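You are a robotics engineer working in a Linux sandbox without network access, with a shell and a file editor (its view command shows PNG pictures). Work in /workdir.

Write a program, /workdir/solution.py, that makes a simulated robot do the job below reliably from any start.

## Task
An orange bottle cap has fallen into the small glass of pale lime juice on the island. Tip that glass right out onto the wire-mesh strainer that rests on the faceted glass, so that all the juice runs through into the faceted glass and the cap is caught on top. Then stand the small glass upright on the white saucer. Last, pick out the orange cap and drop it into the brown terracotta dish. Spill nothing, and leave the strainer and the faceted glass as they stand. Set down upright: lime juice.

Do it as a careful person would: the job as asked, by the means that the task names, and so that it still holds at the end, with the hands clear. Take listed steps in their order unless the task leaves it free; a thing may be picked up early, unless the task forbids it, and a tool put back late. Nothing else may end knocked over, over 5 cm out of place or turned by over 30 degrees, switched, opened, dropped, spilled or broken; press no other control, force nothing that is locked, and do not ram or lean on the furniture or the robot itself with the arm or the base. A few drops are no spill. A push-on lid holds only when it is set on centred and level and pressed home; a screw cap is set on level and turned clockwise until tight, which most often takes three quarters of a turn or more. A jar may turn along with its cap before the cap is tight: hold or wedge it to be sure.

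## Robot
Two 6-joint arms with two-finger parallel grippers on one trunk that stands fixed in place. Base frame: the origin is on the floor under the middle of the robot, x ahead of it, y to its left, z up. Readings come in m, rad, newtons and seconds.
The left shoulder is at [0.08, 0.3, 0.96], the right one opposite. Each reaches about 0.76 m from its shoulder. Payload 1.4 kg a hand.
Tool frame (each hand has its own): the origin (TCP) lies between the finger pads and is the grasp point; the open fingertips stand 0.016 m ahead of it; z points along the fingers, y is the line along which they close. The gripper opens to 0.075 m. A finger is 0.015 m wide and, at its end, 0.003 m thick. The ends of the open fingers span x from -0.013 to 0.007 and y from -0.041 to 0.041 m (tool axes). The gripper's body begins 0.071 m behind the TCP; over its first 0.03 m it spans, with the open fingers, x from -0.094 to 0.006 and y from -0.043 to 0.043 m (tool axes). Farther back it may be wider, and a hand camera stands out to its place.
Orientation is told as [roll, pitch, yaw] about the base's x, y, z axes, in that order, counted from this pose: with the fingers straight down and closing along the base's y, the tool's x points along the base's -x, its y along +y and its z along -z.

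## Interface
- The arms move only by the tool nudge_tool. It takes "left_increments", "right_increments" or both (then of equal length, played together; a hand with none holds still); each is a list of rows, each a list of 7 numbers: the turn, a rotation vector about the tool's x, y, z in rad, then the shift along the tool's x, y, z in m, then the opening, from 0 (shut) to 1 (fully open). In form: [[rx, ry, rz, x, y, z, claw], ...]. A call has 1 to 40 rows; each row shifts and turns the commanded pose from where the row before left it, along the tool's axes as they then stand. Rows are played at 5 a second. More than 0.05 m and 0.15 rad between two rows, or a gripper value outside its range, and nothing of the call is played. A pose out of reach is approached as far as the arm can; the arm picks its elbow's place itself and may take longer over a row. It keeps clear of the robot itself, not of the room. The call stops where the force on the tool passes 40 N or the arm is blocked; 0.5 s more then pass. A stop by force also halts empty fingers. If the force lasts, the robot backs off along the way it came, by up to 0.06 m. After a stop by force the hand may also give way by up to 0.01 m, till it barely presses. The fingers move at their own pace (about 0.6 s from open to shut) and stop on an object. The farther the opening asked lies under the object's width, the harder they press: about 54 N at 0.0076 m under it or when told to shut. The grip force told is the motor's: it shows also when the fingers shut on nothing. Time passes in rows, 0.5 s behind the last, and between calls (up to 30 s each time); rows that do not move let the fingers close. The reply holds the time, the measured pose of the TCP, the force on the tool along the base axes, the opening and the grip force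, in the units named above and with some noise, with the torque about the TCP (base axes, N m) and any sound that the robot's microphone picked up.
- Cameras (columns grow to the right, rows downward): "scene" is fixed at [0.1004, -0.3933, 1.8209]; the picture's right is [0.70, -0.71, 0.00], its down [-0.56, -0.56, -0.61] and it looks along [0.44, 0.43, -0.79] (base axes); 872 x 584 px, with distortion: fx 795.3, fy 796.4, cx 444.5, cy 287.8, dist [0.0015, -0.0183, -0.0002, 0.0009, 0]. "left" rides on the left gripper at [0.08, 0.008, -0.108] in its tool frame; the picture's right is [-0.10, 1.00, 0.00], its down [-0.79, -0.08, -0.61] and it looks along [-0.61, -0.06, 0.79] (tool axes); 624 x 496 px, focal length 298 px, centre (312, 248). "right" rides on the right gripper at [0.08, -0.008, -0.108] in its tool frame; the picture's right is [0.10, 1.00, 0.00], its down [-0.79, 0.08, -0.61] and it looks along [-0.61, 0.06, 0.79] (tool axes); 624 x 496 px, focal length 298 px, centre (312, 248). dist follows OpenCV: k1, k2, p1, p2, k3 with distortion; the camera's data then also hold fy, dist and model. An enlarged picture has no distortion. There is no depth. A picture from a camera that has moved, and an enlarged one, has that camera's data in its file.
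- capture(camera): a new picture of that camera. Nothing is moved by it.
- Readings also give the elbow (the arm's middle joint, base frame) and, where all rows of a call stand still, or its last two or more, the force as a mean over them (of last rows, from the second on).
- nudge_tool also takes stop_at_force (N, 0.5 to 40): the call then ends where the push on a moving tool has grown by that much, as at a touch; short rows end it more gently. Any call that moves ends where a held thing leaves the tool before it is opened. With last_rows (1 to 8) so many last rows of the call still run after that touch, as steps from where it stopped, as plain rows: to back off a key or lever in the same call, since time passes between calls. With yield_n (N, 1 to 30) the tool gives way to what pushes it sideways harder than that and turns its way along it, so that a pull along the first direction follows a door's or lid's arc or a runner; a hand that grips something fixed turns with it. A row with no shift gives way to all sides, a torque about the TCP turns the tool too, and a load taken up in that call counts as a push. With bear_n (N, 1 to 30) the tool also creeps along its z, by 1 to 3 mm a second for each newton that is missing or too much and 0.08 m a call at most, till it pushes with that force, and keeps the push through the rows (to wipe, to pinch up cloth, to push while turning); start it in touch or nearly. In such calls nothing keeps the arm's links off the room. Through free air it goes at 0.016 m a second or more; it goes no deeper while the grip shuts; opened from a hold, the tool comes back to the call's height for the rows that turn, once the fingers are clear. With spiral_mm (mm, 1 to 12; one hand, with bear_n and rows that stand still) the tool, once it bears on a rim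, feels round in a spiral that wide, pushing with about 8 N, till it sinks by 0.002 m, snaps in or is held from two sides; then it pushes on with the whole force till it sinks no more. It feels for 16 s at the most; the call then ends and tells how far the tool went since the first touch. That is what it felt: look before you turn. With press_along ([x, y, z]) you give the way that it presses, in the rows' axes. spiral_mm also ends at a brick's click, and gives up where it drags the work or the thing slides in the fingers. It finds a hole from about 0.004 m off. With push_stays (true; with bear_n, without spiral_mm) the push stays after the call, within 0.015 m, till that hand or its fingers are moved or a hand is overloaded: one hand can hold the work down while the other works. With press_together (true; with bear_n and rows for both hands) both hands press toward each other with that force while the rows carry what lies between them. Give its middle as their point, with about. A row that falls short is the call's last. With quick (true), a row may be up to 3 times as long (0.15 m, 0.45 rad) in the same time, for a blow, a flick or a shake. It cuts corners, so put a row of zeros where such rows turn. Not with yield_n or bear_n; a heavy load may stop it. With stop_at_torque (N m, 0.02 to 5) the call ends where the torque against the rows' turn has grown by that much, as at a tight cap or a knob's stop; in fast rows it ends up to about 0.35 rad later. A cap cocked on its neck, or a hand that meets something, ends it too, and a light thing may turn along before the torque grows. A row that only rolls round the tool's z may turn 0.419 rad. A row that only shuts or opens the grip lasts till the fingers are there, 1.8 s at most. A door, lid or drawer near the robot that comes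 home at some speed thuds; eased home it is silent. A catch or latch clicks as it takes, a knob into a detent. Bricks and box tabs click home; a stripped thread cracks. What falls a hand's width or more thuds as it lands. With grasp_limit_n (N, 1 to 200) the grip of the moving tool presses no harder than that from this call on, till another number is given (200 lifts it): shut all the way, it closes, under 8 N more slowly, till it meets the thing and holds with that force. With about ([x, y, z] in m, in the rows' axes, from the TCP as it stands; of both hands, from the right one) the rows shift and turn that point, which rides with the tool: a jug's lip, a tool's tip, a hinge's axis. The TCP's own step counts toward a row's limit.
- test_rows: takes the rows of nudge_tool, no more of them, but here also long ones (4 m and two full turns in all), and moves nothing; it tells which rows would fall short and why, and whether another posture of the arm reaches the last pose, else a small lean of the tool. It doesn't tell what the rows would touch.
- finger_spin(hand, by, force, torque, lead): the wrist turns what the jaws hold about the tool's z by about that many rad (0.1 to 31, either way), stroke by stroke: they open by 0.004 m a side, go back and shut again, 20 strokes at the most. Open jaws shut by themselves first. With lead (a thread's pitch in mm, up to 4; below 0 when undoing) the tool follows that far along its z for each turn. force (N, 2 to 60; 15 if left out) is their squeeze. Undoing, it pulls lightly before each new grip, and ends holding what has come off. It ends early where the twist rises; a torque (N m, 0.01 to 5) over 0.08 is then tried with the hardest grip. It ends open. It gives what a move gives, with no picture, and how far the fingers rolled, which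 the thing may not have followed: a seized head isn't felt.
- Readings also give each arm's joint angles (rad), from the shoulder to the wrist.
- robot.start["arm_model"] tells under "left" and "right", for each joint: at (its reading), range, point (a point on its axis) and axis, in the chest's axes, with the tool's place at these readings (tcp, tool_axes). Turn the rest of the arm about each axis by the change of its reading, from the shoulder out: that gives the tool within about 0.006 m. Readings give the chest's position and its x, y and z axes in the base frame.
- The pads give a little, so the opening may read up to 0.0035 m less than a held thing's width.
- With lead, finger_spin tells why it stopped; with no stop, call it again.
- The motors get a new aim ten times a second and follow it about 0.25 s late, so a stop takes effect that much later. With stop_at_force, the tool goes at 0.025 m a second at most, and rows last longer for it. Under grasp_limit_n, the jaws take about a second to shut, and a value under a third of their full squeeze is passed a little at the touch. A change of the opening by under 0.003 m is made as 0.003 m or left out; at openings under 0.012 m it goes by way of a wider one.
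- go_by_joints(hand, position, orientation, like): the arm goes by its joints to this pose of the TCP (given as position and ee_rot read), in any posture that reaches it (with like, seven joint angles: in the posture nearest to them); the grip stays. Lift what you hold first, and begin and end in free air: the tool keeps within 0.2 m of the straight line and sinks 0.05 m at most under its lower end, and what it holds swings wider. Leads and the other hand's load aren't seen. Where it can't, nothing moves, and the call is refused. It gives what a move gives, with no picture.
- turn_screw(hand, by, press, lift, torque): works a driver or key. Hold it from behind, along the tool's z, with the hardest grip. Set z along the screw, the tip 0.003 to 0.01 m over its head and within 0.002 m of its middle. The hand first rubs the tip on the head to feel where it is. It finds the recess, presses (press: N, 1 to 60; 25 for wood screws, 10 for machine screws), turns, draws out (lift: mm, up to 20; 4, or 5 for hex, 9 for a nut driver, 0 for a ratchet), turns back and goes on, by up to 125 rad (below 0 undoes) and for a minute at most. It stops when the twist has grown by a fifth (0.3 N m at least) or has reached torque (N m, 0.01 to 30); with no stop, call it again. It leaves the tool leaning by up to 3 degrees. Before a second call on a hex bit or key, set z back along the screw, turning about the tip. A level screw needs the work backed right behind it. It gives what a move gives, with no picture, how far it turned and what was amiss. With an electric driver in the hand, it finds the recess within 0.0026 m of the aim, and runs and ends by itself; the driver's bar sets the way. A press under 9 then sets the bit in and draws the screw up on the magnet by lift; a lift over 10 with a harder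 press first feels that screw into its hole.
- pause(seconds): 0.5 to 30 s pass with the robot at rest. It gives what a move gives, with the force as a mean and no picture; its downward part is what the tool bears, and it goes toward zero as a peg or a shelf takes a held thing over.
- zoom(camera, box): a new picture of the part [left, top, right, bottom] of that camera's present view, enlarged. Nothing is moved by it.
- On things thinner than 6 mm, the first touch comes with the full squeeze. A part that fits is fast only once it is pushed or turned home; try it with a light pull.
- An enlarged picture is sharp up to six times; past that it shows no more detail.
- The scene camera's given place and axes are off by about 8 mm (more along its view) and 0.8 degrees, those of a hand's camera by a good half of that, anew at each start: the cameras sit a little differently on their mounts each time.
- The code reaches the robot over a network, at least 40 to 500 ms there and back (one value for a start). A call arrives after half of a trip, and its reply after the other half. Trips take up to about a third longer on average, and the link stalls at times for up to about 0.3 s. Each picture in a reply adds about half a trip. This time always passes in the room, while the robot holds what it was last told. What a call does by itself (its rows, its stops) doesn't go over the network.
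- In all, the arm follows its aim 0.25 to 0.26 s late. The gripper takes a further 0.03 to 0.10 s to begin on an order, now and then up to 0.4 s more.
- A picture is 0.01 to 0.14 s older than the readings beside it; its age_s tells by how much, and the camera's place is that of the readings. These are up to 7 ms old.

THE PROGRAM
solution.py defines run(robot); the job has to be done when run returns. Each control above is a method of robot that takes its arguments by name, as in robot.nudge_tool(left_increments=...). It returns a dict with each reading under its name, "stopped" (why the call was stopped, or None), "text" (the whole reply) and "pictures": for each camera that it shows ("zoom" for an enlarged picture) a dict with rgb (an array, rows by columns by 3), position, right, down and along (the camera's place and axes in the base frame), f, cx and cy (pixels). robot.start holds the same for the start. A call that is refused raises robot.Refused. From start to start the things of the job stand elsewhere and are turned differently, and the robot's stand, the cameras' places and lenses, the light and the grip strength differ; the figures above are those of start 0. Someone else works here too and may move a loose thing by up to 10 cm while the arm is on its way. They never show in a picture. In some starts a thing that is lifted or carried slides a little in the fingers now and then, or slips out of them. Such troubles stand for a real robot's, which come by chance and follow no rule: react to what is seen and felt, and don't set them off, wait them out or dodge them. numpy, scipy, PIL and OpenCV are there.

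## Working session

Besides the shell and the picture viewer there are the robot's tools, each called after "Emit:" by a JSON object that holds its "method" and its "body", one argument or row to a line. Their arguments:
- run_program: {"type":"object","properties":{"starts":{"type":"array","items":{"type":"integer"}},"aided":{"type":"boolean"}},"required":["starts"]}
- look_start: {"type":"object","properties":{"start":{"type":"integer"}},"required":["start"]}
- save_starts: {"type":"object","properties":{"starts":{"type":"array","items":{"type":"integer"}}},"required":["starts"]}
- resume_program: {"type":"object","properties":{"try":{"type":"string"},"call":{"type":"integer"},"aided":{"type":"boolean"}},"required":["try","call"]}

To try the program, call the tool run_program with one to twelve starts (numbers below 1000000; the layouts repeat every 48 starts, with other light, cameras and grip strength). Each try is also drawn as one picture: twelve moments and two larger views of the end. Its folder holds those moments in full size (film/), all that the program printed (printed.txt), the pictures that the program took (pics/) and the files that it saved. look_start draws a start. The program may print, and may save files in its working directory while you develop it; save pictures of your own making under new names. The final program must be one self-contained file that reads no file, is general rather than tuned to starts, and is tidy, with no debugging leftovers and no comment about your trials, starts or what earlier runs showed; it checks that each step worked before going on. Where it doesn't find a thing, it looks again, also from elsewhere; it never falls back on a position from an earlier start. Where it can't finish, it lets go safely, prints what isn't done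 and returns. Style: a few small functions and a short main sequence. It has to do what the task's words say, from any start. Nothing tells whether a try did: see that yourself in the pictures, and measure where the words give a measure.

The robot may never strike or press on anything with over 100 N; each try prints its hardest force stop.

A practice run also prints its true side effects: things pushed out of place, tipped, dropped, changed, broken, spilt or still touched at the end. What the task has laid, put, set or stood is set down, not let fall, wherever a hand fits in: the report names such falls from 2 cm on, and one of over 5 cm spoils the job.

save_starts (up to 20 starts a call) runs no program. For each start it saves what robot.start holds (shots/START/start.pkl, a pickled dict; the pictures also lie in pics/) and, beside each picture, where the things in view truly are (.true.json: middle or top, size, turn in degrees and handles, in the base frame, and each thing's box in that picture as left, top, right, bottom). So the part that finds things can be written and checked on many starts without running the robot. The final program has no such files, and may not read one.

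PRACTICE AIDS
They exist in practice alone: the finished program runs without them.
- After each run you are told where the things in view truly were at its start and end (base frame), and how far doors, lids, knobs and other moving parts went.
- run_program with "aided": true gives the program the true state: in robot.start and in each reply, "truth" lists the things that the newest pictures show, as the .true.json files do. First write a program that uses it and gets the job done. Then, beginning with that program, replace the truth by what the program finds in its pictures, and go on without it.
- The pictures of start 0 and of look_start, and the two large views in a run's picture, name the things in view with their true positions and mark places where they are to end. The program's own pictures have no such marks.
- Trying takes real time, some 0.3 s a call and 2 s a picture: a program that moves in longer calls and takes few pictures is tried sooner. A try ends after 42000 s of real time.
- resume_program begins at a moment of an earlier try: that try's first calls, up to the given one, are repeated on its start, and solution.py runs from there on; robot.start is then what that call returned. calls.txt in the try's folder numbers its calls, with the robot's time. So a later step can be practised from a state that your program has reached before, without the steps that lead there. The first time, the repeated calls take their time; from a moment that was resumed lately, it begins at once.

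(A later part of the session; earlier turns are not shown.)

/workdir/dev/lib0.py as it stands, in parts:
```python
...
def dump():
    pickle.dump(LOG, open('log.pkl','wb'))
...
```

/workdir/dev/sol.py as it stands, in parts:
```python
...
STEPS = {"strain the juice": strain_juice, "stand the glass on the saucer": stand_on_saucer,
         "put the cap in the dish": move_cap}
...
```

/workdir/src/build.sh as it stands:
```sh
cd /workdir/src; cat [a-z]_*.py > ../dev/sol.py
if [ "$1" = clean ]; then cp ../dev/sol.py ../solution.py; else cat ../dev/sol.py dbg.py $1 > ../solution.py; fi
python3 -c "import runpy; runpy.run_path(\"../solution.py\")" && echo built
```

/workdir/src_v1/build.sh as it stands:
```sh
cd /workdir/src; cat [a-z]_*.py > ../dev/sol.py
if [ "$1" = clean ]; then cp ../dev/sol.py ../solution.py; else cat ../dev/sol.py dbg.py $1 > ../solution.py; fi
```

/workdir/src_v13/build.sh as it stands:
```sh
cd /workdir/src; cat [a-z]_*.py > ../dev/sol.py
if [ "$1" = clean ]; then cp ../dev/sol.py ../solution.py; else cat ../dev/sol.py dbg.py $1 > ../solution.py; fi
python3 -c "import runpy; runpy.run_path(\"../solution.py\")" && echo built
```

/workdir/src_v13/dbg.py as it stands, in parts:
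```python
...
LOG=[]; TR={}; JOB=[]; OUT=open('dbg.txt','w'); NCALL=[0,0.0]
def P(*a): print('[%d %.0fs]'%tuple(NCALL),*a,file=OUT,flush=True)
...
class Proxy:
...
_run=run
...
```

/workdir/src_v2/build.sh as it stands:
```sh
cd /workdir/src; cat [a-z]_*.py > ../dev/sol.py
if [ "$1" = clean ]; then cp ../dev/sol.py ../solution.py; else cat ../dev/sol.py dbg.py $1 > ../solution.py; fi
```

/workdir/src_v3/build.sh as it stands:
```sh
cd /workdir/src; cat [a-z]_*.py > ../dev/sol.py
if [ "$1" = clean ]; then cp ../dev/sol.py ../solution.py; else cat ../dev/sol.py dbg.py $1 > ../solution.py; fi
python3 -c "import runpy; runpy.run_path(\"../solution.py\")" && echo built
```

```bash
cd /workdir/src && cat e_look.py z_main.py dbg.py; cat ../dev/an.py
```

```text
# ------------------------------------------------------------------ finding things

def lookalike(job, view, name, place):
    """Whether an outline belongs to another thing. The saucer has a ring as wide as the glass's rim."""
    def taken(other):
        if (name, other) == ("glass", "saucer"):
            return norm(view.level(place - view.place, job.floor(other)[2]) - job.floor(other)) < 0.008
        return (name, other) != ("saucer", "glass") and norm(place - job.top(other)) < 0.05

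    return any(taken(other) for other in job.spots if other != name)


def candidates(job, view, name):
    """The likeliest places of a thing in a view. Glassware far from the saucer is less likely the job's."""
    thing = THINGS[name]
    middles, reach = ([job.top(name)], 0.2) if name in job.spots else (list(BASES.values()), 0.8)
    tiles = [tile for tile in grid(span(0.25, 0.1) + 0.58, span(0.6, 0.1) - 0.05, [job.table + thing.height])
             if norm(tile - middles).min() < reach and view.local(tile)[2] > 0.1]
    found = [view.match(thing, view.match(thing, tile, 0.052)[1], 0.004, 0.04) for tile in tiles]
    if name in ("strainer", "glass"):
        found = [(score - 3 * max(norm(place - job.top("saucer")) - 0.5, 0), place) for score, place in found]
    return [place for score, place in sorted(found, key=lambda match: -match[0])[:3] if score > 0.12]


def search(job, view, name):
    """Look for a thing in a view and note its spot. Just where it stood before, a faint outline will do.
    Gives a sighting: close-up, name, place in it."""
    thing = THINGS[name]
    for place in candidates(job, view, name):
        if view.shows(place) and not lookalike(job, view, name, place):
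            close = view.zoom(place, 0.15 if name == "strainer" else 0.1)
            score, place = close.match(thing, place, 0.006, 0.04)
            if name in job.spots and not job.loose:
                score += 0.2 * (norm(np.cross(unit(place - close.place), job.top(name) - place)) < 0.003)
            if name == "strainer":
                score += np.interp(close.wires(place, BEARINGS).max(), [0.16, 0.17, 0.4, 0.7], [-1, 0, 0, 0.12])
            if score > 0.36:
                job.spots[name] = close.level(place - close.place, job.table + thing.height) * [1, 1, 0]
                job.spots[name] = close.level(place - close.place, job.top(name)[2]) * [1, 1, 0]
                return close, name, close.local(place)
    return None


def look_around(job, likely):
    """One view after another: the scene camera's, then the free hand's from several sides."""
    withdraw(job)
    yield View(job.arm, "scene")
    if job.hold:
        travel(job, job.arm.raised(job.pickup[-1], 0.06) + np.eye(6)[0] * 0.3 * job.arm.rest[0])
        yield View(job.arm, "scene")
    else:
        for count, point in enumerate([*likely, *likely, *grid([0.48, 0.66], [-0.35, -0.1, 0.15], [job.table])]):
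            travel(job, viewpoint(job, [point], LOOKOUTS[count % 3]))
            yield View(job.arm, job.arm.side)


def close_ups(job, point, radius):
    """Look at a point with the scene camera, and with the hand's from either side."""
    views = [View(job.arm, "scene").zoom(point, radius)]
    for side in (1, -1):
        travel(job, viewpoint(job, [point], (0, 0.4, 1.1, 0.7, 0.4 * side, -1.6 * side), 0.4))
        views.append(View(job.arm, job.arm.side).zoom(point, radius))
    return views


def locate(job, name):
    for view in look_around(job, [job.top(name)] if name in job.spots else []):
        if sighting := search(job, view, name):
            if (name, view.camera) == ("glass", "scene"):
                job.scene = view
            return sighting
    job.loose |= job.calibrated and job.emptied and name == "glass"
    raise Trouble(f"the {name} is nowhere to be seen")


def still_there(job, name):
    """Whether a thing shows where it is thought to be. From the fixed camera, a glimpse of it will do."""
    thing, top = THINGS[name], job.top(name)
    for camera in ("scene", job.arm.side):
        view = View(job.arm, camera)
        if view.shows(top):
            view = view.zoom(top, 0.1)
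            if view.match(thing, top, 0.002, 0.004)[0] > 0.25 or camera == "scene" and view.glimpse(thing, top) > 0.45:
                return True
    return False


def survey(job):
    """Find again whatever no longer shows where it stood."""
    withdraw(job)
    view = View(job.arm, "scene")
    for name in list(job.spots):
        if view.match(THINGS[name], job.top(name), 0.002, 0.004)[0] < 0.3:
            locate(job, name)


def approach(job, name, plan):
    """Go to the start of the postures planned at a thing, and plan anew if it has been moved.
    The empty hand, which starts lowest, comes and goes from above, clear of wherever that may be."""
    arm, rise = job.arm, 0 if job.hold or job.cap else 0.05
    for _ in range(3):
        way, before = plan(), job.spots[name]
        if way is None:
            raise Trouble(f"the {name} is out of reach")
        travel(job, arm.raised(way[0], rise))
        arm.settle(way[0], 0.003, 3)
        if still_there(job, name):
            return way
        arm.settle(arm.raised(way[0], rise), 0.01)
        locate(job, name)
        if norm(job.spots[name] - before) < 0.004:
            travel(job, way[0])
            return way
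    raise Trouble(f"the {name} does not stay put")


def fingertip_rays(views):
    """Towards the open fingertips, in camera axes: they alone are dark in every picture."""
    view = views[0]
    brightest = np.max([each.data["rgb"][..., 1] for each in views], 0)
    rays = []
    for column, row in view.pixels(placed(FINGERTIPS, *view.tool)).astype(int) - [50, 40]:
        window = brightest[row:row + 80, column:column + 100]
        patches = cv2.connectedComponents(cv2.threshold(window, 0, 1, cv2.THRESH_BINARY_INV | cv2.THRESH_OTSU)[1])[1]
        rows, columns = np.nonzero(patches == np.bincount(patches[patches > 0]).argmax())
        rays.append(view.ray((column + columns[rows <= rows.min() + 1].mean(), row + rows.min())) @ view.axes)
    return np.array(rays)


def adjust(job, sightings, hand_view, tips=None):
    """Fit the errors, the island's height and the things' places to (view, name, seen) sightings."""
    names, views = list(job.spots), {hand_view, *(view for view, _, _ in sightings)}
    usual = np.concatenate(USUAL_ERRORS)

    def misfit(x):
        *errors, rest = np.split(x, np.cumsum([len(part) for part in USUAL_ERRORS]))
        job.arm.errors, job.table = Errors(*errors), rest[0]
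        job.spots = {name: np.r_[xy, 0] for name, xy in zip(names, rest[1:].reshape(-1, 2))}
        for view in views:
            view.correct(job.arm.errors)
        parts = []
        for view, name, seen in sightings:
            expected = view.local(job.top(name))
            parts += [(unit(expected) * norm(seen) - seen) / 0.0005, [(norm(expected) / norm(seen) - 1) / 0.01]]
        if tips is not None:
            parts += list((unit(hand_view.local(placed(FINGERTIPS, *hand_view.tool))) - tips) / 0.002)
        gaps = np.concatenate(parts)
        softened = np.sign(gaps) * np.sqrt(4 * np.log1p(gaps**2 / 4))
        return np.r_[softened, x[:len(usual)] / usual, (job.table - USUAL_HEIGHT) / 0.015]

    guess = np.concatenate([*job.arm.errors, [job.table], *(job.spots[name][:2] for name in names)])
    return misfit(least_squares(misfit, guess, x_scale=0.01, ftol=1e-4).x)


def find_edge(job, views):
    """The island's near edge. From in front of the island, its outline is the slab's lower side."""
    offset, angle = grid(np.arange(0.1, 0.65, 0.003), span(50 * DEG, 0.7 * DEG)).T
    axes = turn(Z, angle)
    nearest = np.min([axes[..., 0] @ spot for spot in job.spots.values()], 0) - offset
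    offset, axes = (part[(nearest > 0.02) & (nearest < 0.22)] for part in (offset, axes))
    line = placed(grid([0], span(0.45, 0.02), [job.table]), offset[:, None] * axes[..., 0], axes)
    scores = sum(view.contrast("beige", line - SLAB * Z * (axes[..., 0] @ view.place < offset)[:, None, None],
                               -axes[:, None, :, 0], 0.005) for view in views)
    job.edge = offset[scores.argmax()], axes[scores.argmax(), :, 0]


def sight(job, view, name, reach):
    """A list with the sighting of a thing near its expected place, or an empty one."""
    view.correct(job.arm.errors)
    if view.shows(job.top(name)):
        score, place = view.match(THINGS[name], job.top(name), reach, reach + 0.005)
        if score > 0.38:
            return [(view, name, view.local(place))]
    return []


def calibrate(job):
    """Find the things, and measure the arm's and the cameras' errors against them."""
    if not job.calibrated:
        job.spots, job.table, job.arm.errors = {}, USUAL_HEIGHT, NO_ERRORS
    job.calibrated = False
    fixed = [locate(job, name) for name in THINGS]
    job.scene, views, sightings = View(job.arm, "scene"), [], []
    for like in LOOKOUTS:
        travel(job, viewpoint(job, [job.top(name) for name in ("strainer", *THINGS)], like))
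        views.append(View(job.arm, job.arm.side))
        for names, reach in (("strainer", "saucer", "dish"), 0.05 if len(sightings) < 6 else 0.02), (["glass"], 0.02):
            sightings += [each for name in names for each in sight(job, views[-1], name, reach)]
            adjust(job, fixed + sightings, views[0])
    tips = fingertip_rays(views)
    adjust(job, fixed + sightings, views[0], tips)
    sightings = [each for view in views for name in THINGS for each in sight(job, view, name, 0.006)]
    misfit = adjust(job, fixed + sightings, views[0], tips)
    if len(sightings) < 8 or np.percentile(abs(misfit), 80) > 2.2:
        raise Trouble("the cameras do not agree on where things stand")
    job.scene.correct(job.arm.errors)
    find_edge(job, [job.scene, *views])
    views += [view for view, name, _ in fixed if name == "strainer"]
    job.handle = BEARINGS[np.argmax(sum(view.wires(job.top("strainer"), BEARINGS) for view in views))]
    job.calibrated = True


def choose_arm(job, worth, bonus):
    """Change over to the other arm if its worth for what comes next is higher by over the bonus."""
    job.swap_arms()
    other = worth()
    job.swap_arms()
    if other > worth() + bonus:
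        withdraw(job)
        job.swap_arms()
        job.arm.errors = Errors(*job.arm.errors[:-2], *job.other_arm.errors[-2:])
        calibrate(job)


# ------------------------------------------------------------------ the job

STEPS = {"strain the juice": strain_juice, "stand the glass on the saucer": stand_on_saucer,
         "put the cap in the dish": move_cap}


def recover(job):
    """After trouble: see whether the hand still holds its load, and get clear."""
    arm = job.arm
    arm.read(arm.robot.pause(seconds=1))
    if job.hold and arm.squeeze < 3:
        job.leave_glass()
    if arm.width < CAP_LEAST:
        job.cap, job.misses = None, min(job.misses + 1, 3)
    if not (job.hold or job.cap):
        arm.grip(min(arm.width + 0.012, OPEN))
        arm.play([arm.raised(arm.q, 0.07)], 0.4)
        arm.grip(OPEN)
    withdraw(job)


def let_go(job):
    """Put whatever is still held back where it was taken from, and draw the hand clear."""
    if job.hold:
        set_down(job, job.pickup)
    if job.cap:
        travel(job, job.pickup[0])
        release_cap(job, job.pickup)
    withdraw(job)


def attempt(job, step, tries=8):
    """Try a step until it works. After half of the tries, start afresh with an empty hand."""
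    for count in range(tries):
        try:
            if count:
                recover(job)
            if count == tries // 2:
                let_go(job)
            if job.loose:
                right_glass(job)
            job.calibrated &= count != tries // 2
            if not job.calibrated:
                calibrate(job)
            survey(job)
            step(job)
            return True
        except (Trouble, job.arm.robot.Refused) as trouble:
            print(f"Trouble: {trouble}.")
    return False


def run(robot):
    job, left = Job(robot), list(STEPS)
    try:
        for arm in job.other_arm, job.arm:
            arm.play([np.r_[arm.q[0], arm.rest[1:]], arm.rest])
        while left and attempt(job, STEPS[left[0]]):
            left.pop(0)
        if left:
            recover(job)
            let_go(job)
    except (Trouble, robot.Refused) as trouble:
        print(f"Trouble: {trouble}.")
    if left:
        print("Not done: " + "; ".join(left) + ".")


# ======== dev only
import pickle, traceback, time, sys
np.set_printoptions(precision=1, suppress=True, linewidth=200)
LOG=[]; TR={}; JOB=[]; OUT=open('dbg.txt','w'); NCALL=[0,0.0]
def P(*a): print('[%d %.0fs]'%tuple(NCALL),*a,file=OUT,flush=True)
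def plain(o): return {a:tuple(b) if isinstance(b,tuple) else b for a,b in vars(o).items() if a not in('arm','arms','other_arm','scene','robot')}
class Proxy:
    def __init__(s,r): s._r=r; TR.update({x['name']:x for x in r.start.get('truth') or []})
    def __getattr__(s,n):
        f=getattr(s._r,n)
        if n in('start','Refused'): return f
        def g(**k):
            r=f(**k); NCALL[0]+=1; NCALL[1]=r.get('t',NCALL[1]); T={x['name']:x for x in r.get('truth') or []}; TR.update(T)
            j=JOB[0]; st=[fr.name for fr in traceback.extract_stack() if fr.name not in('w','g','run','<module>','send','__init__')][-4:]
            extra=[l for l in r['text'].split('\n') if not l.startswith(('left','right','chest','t:')) and 'so far' not in l and 'stopped in' not in l]
            if n=='nudge_tool' and (r['stopped'] or extra): P('REPLY',r['stopped'],extra,st)
            LOG.append(dict(n=NCALL[0],call=n,kw=k,t=NCALL[1],truth=T,stack=st,reply={a:b for a,b in r.items() if a not in('truth','text')},
              state=pickle.dumps((plain(j),j.arm.side,{k_:plain(m) for k_,m in j.arms.items()}))))
            return r
        return g
_init=Job.__init__
def init(s,r): JOB.append(s); _init(s,r); s.arms={'left':s.other_arm,'right':s.arm}
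Job.__init__=init
def wrap(name,show=lambda r,*a,**k:r):
    f=globals()[name]
    def w(*a,**k):
        t=time.process_time()
        try: r=f(*a,**k)
        except Trouble as e: P(name,'TROUBLE',e); raise
        try: P(name,*[x for x in a if isinstance(x,str)],show(r,*a,**k))
        except Exception as e: P(name,'dbg',repr(e))
        return r
    globals()[name]=w
def capinfo(c,j):
    o='at %s axis %d el %d'%((c.middle-j.foot('strainer'))*1e3,bearing(c.axis)/DEG%180,np.arcsin(abs(c.axis[2]))/DEG)
    if 'bottle cap' in TR: t=TR['bottle cap']; o+=' true %s axis %d tilt %d'%((np.array(t['centre'])-TR['faceted glass']['centre']+0.045*Z)*1e3,(t['yaw']+90)%180,t['tilt'])
    return o
def pininfo(p,j,c):
    R=j.arm.pose(p.q)[1]; return '%s margin %.1f w %.1f held %s pitch %d tilt %d skew %d'%(j.arm.side,p.margin*1e3,p.width*1e3,p.held.middle*1e3,np.arcsin(-R[2,2])/DEG,np.arcsin(R[2,1])/DEG,np.arccos(abs(R[:,1]@c.axis))/DEG)
def holdinfo(h,j):
    f,A=glass_in_hand(h); p,R=j.arm.pose(); g=TR.get('lime juice glass'); o='%d %.0f %.0f (was %d %.0f) fit %s %d'%(h.pitch/DEG,h.height*1e3,h.ahead*1e3,j.hold.pitch/DEG,j.hold.height*1e3,((f+0.036*A[:,2])*1e3).round()[[0,2]],np.arccos(R[2]@A[:,2])/DEG)
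    if g: o+=' true %s %d'%(((np.array(g['centre'])-TR['faceted glass']['centre']+0.045*Z+j.foot('strainer')-p)@R*1e3).round()[[0,2]],g['tilt'])
    return o
def fallinfo(r,*a):
    j=JOB[0]; o='tilt %d toward %d'%(np.arccos(r[1][2,2])/DEG,bearing(r[1][:,2])/DEG); g=TR.get('lime juice glass')
    if g: c=np.array(g['centre'])-TR['faceted glass']['centre']+0.045*Z+j.foot('strainer'); o+=' true tilt %d err %s guess err %s'%(g['tilt'],(r[0]+0.005*r[1][:,2]-c)*1e3,(a[2]-c)*1e3)
    return o
def rightinfo(w,j):
    p,R=j.arm.pose(w[-2]); a=R@glass_in_hand(j.hold)[1][:,2]; return 'at %s tilt %d toward %d'%(p*1e3,np.arccos(min(a[2],1))/DEG,bearing(a)/DEG)
for n_,s_ in dict(fit_glass=fallinfo,plan_righting=rightinfo,gauge_hold=holdinfo,still_there=None,take_glass=lambda r,j,*a,**k:(round(j.hold.pitch/DEG),j.arm.width),set_down=None,put_aside=None,strain_juice=None,stand_on_saucer=None,pour_rank=None,recover=None,
  hand_over=None,line_up=lambda r,j,c,q:round((j.arm.pose(r)[0]-j.arm.pose(q)[0])@j.arm.pose(q)[1][:,1]*1e3,1),take_cap=lambda r,j:j.arm.width,release_cap=None,measure_cap=lambda r,j,*a:capinfo(r,j),plan_pinch=pininfo,spot_cap=lambda r,j,*a:(r-j.foot('strainer'))*1e3,
  search=lambda r,*a:bool(r),adjust=lambda r,j,s,*a:(len(s),float(abs(r).max().round(1)),float(r.std().round(2))),
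  calibrate=lambda r,j:(j.arm.side,str(np.concatenate(j.arm.errors)*1000),'%.4f edge %.3f %d hdl %d'%(j.table,j.spots['glass']@j.edge[1]-j.edge[0],bearing(j.edge[1])/DEG,j.handle/DEG))).items():
    if n_ in globals(): wrap(n_,*([s_] if s_ else []))
for k_,f_ in STEPS.items(): STEPS[k_]=globals()[f_.__name__]
_run=run
def run(robot):
    try: _run(Proxy(robot))
    except Exception: P('CRASH',' '.join(traceback.format_exc().split())[-330:]); print('CRASH',traceback.format_exc().strip().split('\n')[-1])
    pickle.dump(LOG,open('log.pkl','wb'))
import sys,pickle,glob
from sol import *
np.set_printoptions(precision=1, suppress=True, linewidth=200)
def load(run): return pickle.load(open(glob.glob(f'/workdir/runs/{run}/log.pkl')[0],'rb'))
def job_of(e,robot=None):
    d,side,arms=pickle.loads(e['state']); j=Job.__new__(Job); vars(j).update(d); j.arms={}
    for s,v in arms.items():
        a=j.arms[s]=Arm.__new__(Arm); vars(a).update(v); a.errors=Errors(*a.errors); a.robot=robot
        if s+'_position' in e['reply']: a.read(e['reply'])
    j.arm=j.arms[side]; j.other_arm=j.arms['left' if side=='right' else 'right']; j.hold=j.hold and Hold(*j.hold); return j
class Rep:
    def __init__(s,e): s.e=e
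    def capture(s,**k): return s.e['reply']
    zoom=capture
def view_of(e,j=None):
    j0=job_of(e,Rep(e)); v=View(j0.arm,e['kw']['camera'],e['kw'].get('box'))
    if j: v.correct(j.arm.errors)
    return v
def trace(run,a=0,b=9999):
    L=load(run); TR={}
    for i,e in enumerate(L):
        TR.update(e['truth']); j=job_of(e)
        if not a<=e['n']<=b or e['call'] in('capture','zoom') or 'strainer' not in j.spots or 'faceted glass' not in TR: continue
        if i+1<len(L): j.arm.slack=job_of(L[i+1]).arm.slack
        F=np.array(TR['faceted glass']['centre'])-0.045*Z; p,R=j.arm.pose(); T=e['truth']; o='%d %.0fs %s w%.1f'%(e['n'],e['t'],'/'.join(x[:6] for x in e['stack'][-2:]),j.arm.width*1e3)
        if 'lime juice glass' in T:
            g=T['lime juice glass']; o+=' G %s tilt %d'%(((g['centre']-F)*1e3).round().astype(int),g['tilt'])
            if j.hold:
                f,A=glass_in_hand(j.hold); c=p+R@(f+0.036*A[:,2])-j.foot('strainer')
                o+=' err %s %d'%(((g['centre']-F-c)*1e3).round().astype(int),g['tilt']-round(np.arccos(R[2]@A[:,2])/DEG))
        if 'bottle cap' in T: o+=' cap %s %d'%(((T['bottle cap']['centre']-F)*1e3).round().astype(int),T['bottle cap']['tilt'])
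        print(o)
if __name__=='__main__': trace(sys.argv[1],*map(int,sys.argv[2:]))
```

```bash
cd /workdir; df -h . | tail -1; ls runs | wc -l; find runs -name log.pkl | wc -l; grep -h "gauge_hold" runs/0[67]*/dbg.txt runs/0[67]*/*/dbg.txt 2>/dev/null | tail -70; cat src/slip.py src/only3.py
```

```text
/dev/vda        252G  4.1G   78G   6% /
358
44
[84 159s] gauge_hold 7 31 4 (was 10 33) fit [-5.  3.] 41 true [-2.  2.] 40
[63 120s] gauge_hold 9 32 2 (was 10 33) fit [-4.  2.] 40 true [-3.  0.] 39
[53 107s] gauge_hold 9 33 1 (was 10 33) fit [-3.  0.] 39 true [-3.  1.] 40
[86 147s] gauge_hold 10 35 8 (was 10 33) fit [-2.  8.] 39 true [-1.  8.] 39
[57 124s] gauge_hold 8 31 0 (was 10 33) fit [-5. -0.] 40 true [-4. -0.] 40
[93 165s] gauge_hold 7 31 4 (was 10 33) fit [-6.  3.] 41 true [-2.  1.] 40
[50 92s] gauge_hold 10 28 5 (was 10 33) fit [-9.  4.] 39 true [-4. -1.] 40
[57 99s] gauge_hold 15 27 9 (was 10 28) fit [-11.   6.] 36 true [-4. -1.] 41
[53 103s] gauge_hold 6 28 -3 (was 10 33) fit [-8. -4.] 42 true [-4. -3.] 40
[60 114s] gauge_hold 8 29 -4 (was 6 28) fit [-7. -5.] 38 true [-4. -4.] 36
[59 130s] gauge_hold 9 32 3 (was 10 33) fit [-4.  2.] 40 true [-2.  1.] 40
[57 115s] gauge_hold 9 33 5 (was 10 33) fit [-4.  5.] 39 true [0. 4.] 39
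[53 105s] gauge_hold 8 32 -1 (was 10 33) fit [-4. -1.] 40 true [-2. -1.] 40
[61 111s] gauge_hold 6 30 6 (was 10 33) fit [-7.  5.] 42 true [-2.  4.] 41
[68 120s] gauge_hold 6 30 6 (was 6 30) fit [-7.  6.] 39 true [-3.  4.] 38
[53 100s] gauge_hold 9 37 4 (was 10 33) fit [0. 4.] 40 true [2. 2.] 40
[92 181s] gauge_hold 9 33 3 (was 10 33) fit [-4.  2.] 40 true [-4.  3.] 40
[59 101s] gauge_hold 7 32 1 (was 10 33) fit [-4.  0.] 41 true [-5. -0.] 41
[55 104s] gauge_hold 9 33 5 (was 10 33) fit [-4.  4.] 40 true [-3.  3.] 40
[52 105s] gauge_hold 10 35 -1 (was 10 33) fit [-0. -1.] 39 true [-2. -2.] 40
[59 115s] gauge_hold 10 36 -1 (was 10 35) fit [ 0. -1.] 39 true [-2. -1.] 40
[54 109s] gauge_hold 8 36 5 (was 10 33) fit [-1.  5.] 40 true [1. 4.] 39
[57 119s] gauge_hold 9 32 2 (was 10 33) fit [-4.  2.] 40 true [-2.  2.] 39
[54 117s] gauge_hold 8 33 6 (was 10 33) fit [-4.  6.] 40 true [-2.  3.] 40
[62 112s] gauge_hold 9 31 3 (was 10 33) fit [-5.  2.] 39 true [-6. -2.] 40
[52 100s] gauge_hold 11 36 3 (was 10 33) fit [-0.  3.] 38 true [2. 3.] 37
[70 154s] gauge_hold 9 31 5 (was 10 33) fit [-6.  4.] 40 true [-5.  5.] 40
[83 149s] gauge_hold 9 30 7 (was 10 33) fit [-8.  6.] 40 true [-5.  6.] 40
[90 158s] gauge_hold 9 30 7 (was 9 30) fit [-7.  6.] 39 true [-5.  7.] 39
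[58 99s] gauge_hold 9 33 4 (was 10 33) fit [-4.  3.] 40 true [-1.  2.] 40
[54 110s] gauge_hold 7 28 3 (was 10 33) fit [-8.  2.] 40 true [-4. -0.] 40
[88 155s] gauge_hold 5 31 8 (was 10 33) fit [-6.  7.] 43 true [0. 5.] 41
[95 164s] gauge_hold 7 33 5 (was 5 31) fit [-4.  5.] 38 true [-0.  5.] 37
[53 113s] gauge_hold 9 36 6 (was 10 33) fit [-1.  6.] 39 true [1. 5.] 39
[53 106s] gauge_hold 8 31 4 (was 10 33) fit [-5.  3.] 40 true [-2.  4.] 40
[53 121s] gauge_hold 8 31 5 (was 10 33) fit [-5.  4.] 40 true [-2.  3.] 40
[56 112s] gauge_hold 8 31 6 (was 10 33) fit [-6.  5.] 41 true [-2.  5.] 40
[89 149s] gauge_hold 7 31 1 (was 10 33) fit [-5.  0.] 41 true [-2. -1.] 40
[51 115s] gauge_hold 10 34 3 (was 10 33) fit [-2.  3.] 39 true [-2.  4.] 40
[57 120s] gauge_hold 9 35 4 (was 10 33) fit [-2.  4.] 40 true [0. 2.] 38
[57 110s] gauge_hold 6 29 5 (was 10 33) fit [-7.  4.] 42 true [-5.  3.] 41
[67 139s] gauge_hold 7 32 3 (was 10 33) fit [-5.  3.] 41 true [-3.  2.] 41
[53 106s] gauge_hold 6 28 2 (was 10 33) fit [-8.  1.] 41 true [-3. -1.] 40
[59 117s] gauge_hold 10 33 0 (was 10 33) fit [-3. -0.] 39 true [-4.  1.] 39
[60 125s] gauge_hold 9 36 6 (was 10 33) fit [-1.  6.] 40 true [0. 6.] 41
[58 103s] gauge_hold 8 36 5 (was 10 33) fit [-1.  5.] 40 true [0. 4.] 40
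[88 172s] gauge_hold 10 33 2 (was 10 33) fit [-3.  2.] 39 true [-1.  1.] 40
[56 106s] gauge_hold 9 34 3 (was 10 33) fit [-2.  3.] 40 true [-0.  4.] 41
[55 99s] gauge_hold 14 40 1 (was 10 33) fit [3. 2.] 36 true [3. 2.] 40
[94 166s] gauge_hold 8 32 5 (was 10 33) fit [-5.  5.] 40 true [-2.  1.] 40
[59 105s] gauge_hold 8 36 6 (was 10 33) fit [-1.  6.] 40 true [2. 5.] 41
[52 111s] gauge_hold 9 33 4 (was 10 33) fit [-4.  4.] 40 true [-3.  5.] 40
[52 105s] gauge_hold 9 34 5 (was 10 33) fit [-3.  5.] 40 true [2. 4.] 38
[50 96s] gauge_hold 8 32 4 (was 10 33) fit [-4.  3.] 41 true [-2.  3.] 41
[56 114s] gauge_hold 7 31 6 (was 10 33) fit [-6.  5.] 41 true [-2.  4.] 40
[61 106s] gauge_hold 8 31 1 (was 10 33) fit [-6.  1.] 40 true [-5.  0.] 40
[53 108s] gauge_hold 8 31 4 (was 10 33) fit [-6.  4.] 40 true [-5.  4.] 40
[73 140s] gauge_hold 10 32 4 (was 10 33) fit [-5.  3.] 39 true [-8.  5.] 40
[52 110s] gauge_hold 6 27 1 (was 10 33) fit [-9.  0.] 42 true [-4. -1.] 39
[60 122s] gauge_hold 7 28 1 (was 6 27) fit [-9.  0.] 39 true [-4. -2.] 37
[53 103s] gauge_hold 8 32 6 (was 10 33) fit [-5.  6.] 41 true [-2.  5.] 41
[72 176s] gauge_hold 6 28 4 (was 10 33) fit [-8.  3.] 42 true [-4.  1.] 41
[59 113s] gauge_hold 7 27 4 (was 10 33) fit [-9.  3.] 41 true [-5.  2.] 39
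[66 122s] gauge_hold 6 27 4 (was 7 27) fit [-10.   3.] 39 true [-5.  2.] 37
[56 117s] gauge_hold 7 31 5 (was 10 33) fit [-5.  4.] 41 true [-2.  5.] 40
[60 112s] gauge_hold 9 32 5 (was 10 33) fit [-4.  5.] 39 true [-2.  6.] 39
[52 112s] gauge_hold 9 35 5 (was 10 33) fit [-2.  5.] 40 true [1. 2.] 40
[58 114s] gauge_hold 7 30 4 (was 10 33) fit [-7.  3.] 41 true [-3.  1.] 40
[52 116s] gauge_hold 10 35 1 (was 10 33) fit [-1.  1.] 39 true [-3.  2.] 39
[52 102s] gauge_hold 5 28 2 (was 10 33) fit [-8.  1.] 42 true [-3. -2.] 41
CNT=[0]
def lifts(job):
    while CNT[0]<3:
        CNT[0]+=1
        fetch_glass(job,lambda h:True); arm=job.arm
        p,R=arm.pose(); arm.play([arm.solve(p+[-0.01,0,0.05],R)],0.35); arm.play([arm.q-np.eye(6)[0]*0.25],0.35); arm.play([arm.q+np.eye(6)[0]*0.25],0.35)
        withdraw(job); set_down(job,job.pickup)
STEPS.clear(); STEPS['lifts']=lifts
attempt.__defaults__=(3,)
_run0=_run
def _run(robot):
    if robot.start['t']>50:
        for k in list(STEPS)[:2]: del STEPS[k]
    _run0(robot)
```

```bash
cd /workdir; find runs -name log.pkl -printf '%s %p\n' | sort -k2 | awk '{printf "%s:%dM ", $2, $1/1e6}' | sed 's#runs/##g; s#/log.pkl##g'; ls runs | tail -24 | tr '\n' ' '; ls runs/080_1185* ; ls runs/080_1185*/pics | tr '\n' ' '; cat runs/080_1185*/calls.txt | sed -n 45,100p | cut -c1-110
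```

```text
004_start7:27M 005_start11:40M 006_start10:7M 006_start11:7M 006_start18:7M 006_start31:7M 007_start0:20M 007_start14:20M 007_start23:20M 007_start3:20M 007_start40:20M 007_start44:19M 007_start45:20M 007_start9:20M 010_start2:23M 011_start0:34M 011_start10:34M 011_start2:34M 011_start23:34M 011_start24:34M 011_start26:40M 011_start44:34M 011_start9:34M 012_start9:6M 013_start9:0M 014_start9:0M 015_start9:0M 019_start9:0M 020_start9:0M 022_start44:28M 026_start51:16M 033_start28:39M 033_start44:39M 044_start1000:8M 045_start1009:8M 046_start1000:33M 047_start1009:39M 060_start1047:24M 068_start1093:9M 069_start1093:9M 070_start1093:9M 078_start1155:33M 078_start1156:33M 078_start1158:33M 079_start1172 079_start1173 079_start1174 080_start1175 080_start1176 080_start1177 080_start1178 080_start1179 080_start1180 080_start1181 080_start1182 080_start1183 080_start1184 080_start1185 080_start1186 081_start1185 082_start1185 083_start1185 084_start1185 085_start1185 086_start1185 087_start1186 088_start1186 089_start1186 ls: cannot access 'runs/080_1185*': No such file or directory
ls: cannot access 'runs/080_1185*/pics': No such file or directory
cat: 'runs/080_1185*/calls.txt': No such file or directory
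```

```bash
cd /workdir/src; cat > only1.py <<'EOF'
for k_ in list(STEPS)[1:]: del STEPS[k_]
def run(robot):
    try: _run(Proxy(robot))
    except Exception: P('CRASH',' '.join(traceback.format_exc().split())[-330:]); print('CRASH',traceback.format_exc().strip().split('\n')[-1])
    for e in LOG:
        if not any('gauge' in s for s in e['stack']): e['reply']['pictures']={}
    pickle.dump(LOG,open('log.pkl','wb'))
EOF
sh build.sh only1.py; cat ../dev/t14.py
```

```text
built
import pickle,sys,numpy as np, sol, sol_old
seen=pickle.load(open('layouts.pkl','rb')); part=int(sys.argv[1])
class R: pass
for k in sorted(seen)[part::2]:
    run,d,errs,reply=seen[k]; out=[]
    for S in (sol_old,sol):
        r=R(); r.start=reply; j=S.Job(r); vars(j).update({a:(dict(b) if a=='spots' else b) for a,b in d.items()})
        for a in (j.arm,j.other_arm): a.errors=S.Errors(*errs[a.side])
        o=[]
        for _ in range(2):
            p=S.plan_pinch(j,S.crosswise(j,j.arm)); w=S.plan_release(j,j.floor('dish'),p.held)
            h=None
            if w: P,A=j.arm.pose(w[1]); h=round((P+A@p.held.middle-j.floor('dish'))[2]*1e3)
            o.append((S.pour_rank(j),len(S.holds_in_reach(j)),sum(S.way_to_saucer(j,x) is not None for x in S.HOLDS),round(p.margin*1e3),h)); j.swap_arms()
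        out.append(o)
    print(k,run,out[0],'' if out[0]==out[1] else '-> %s'%out[1],flush=True)
```

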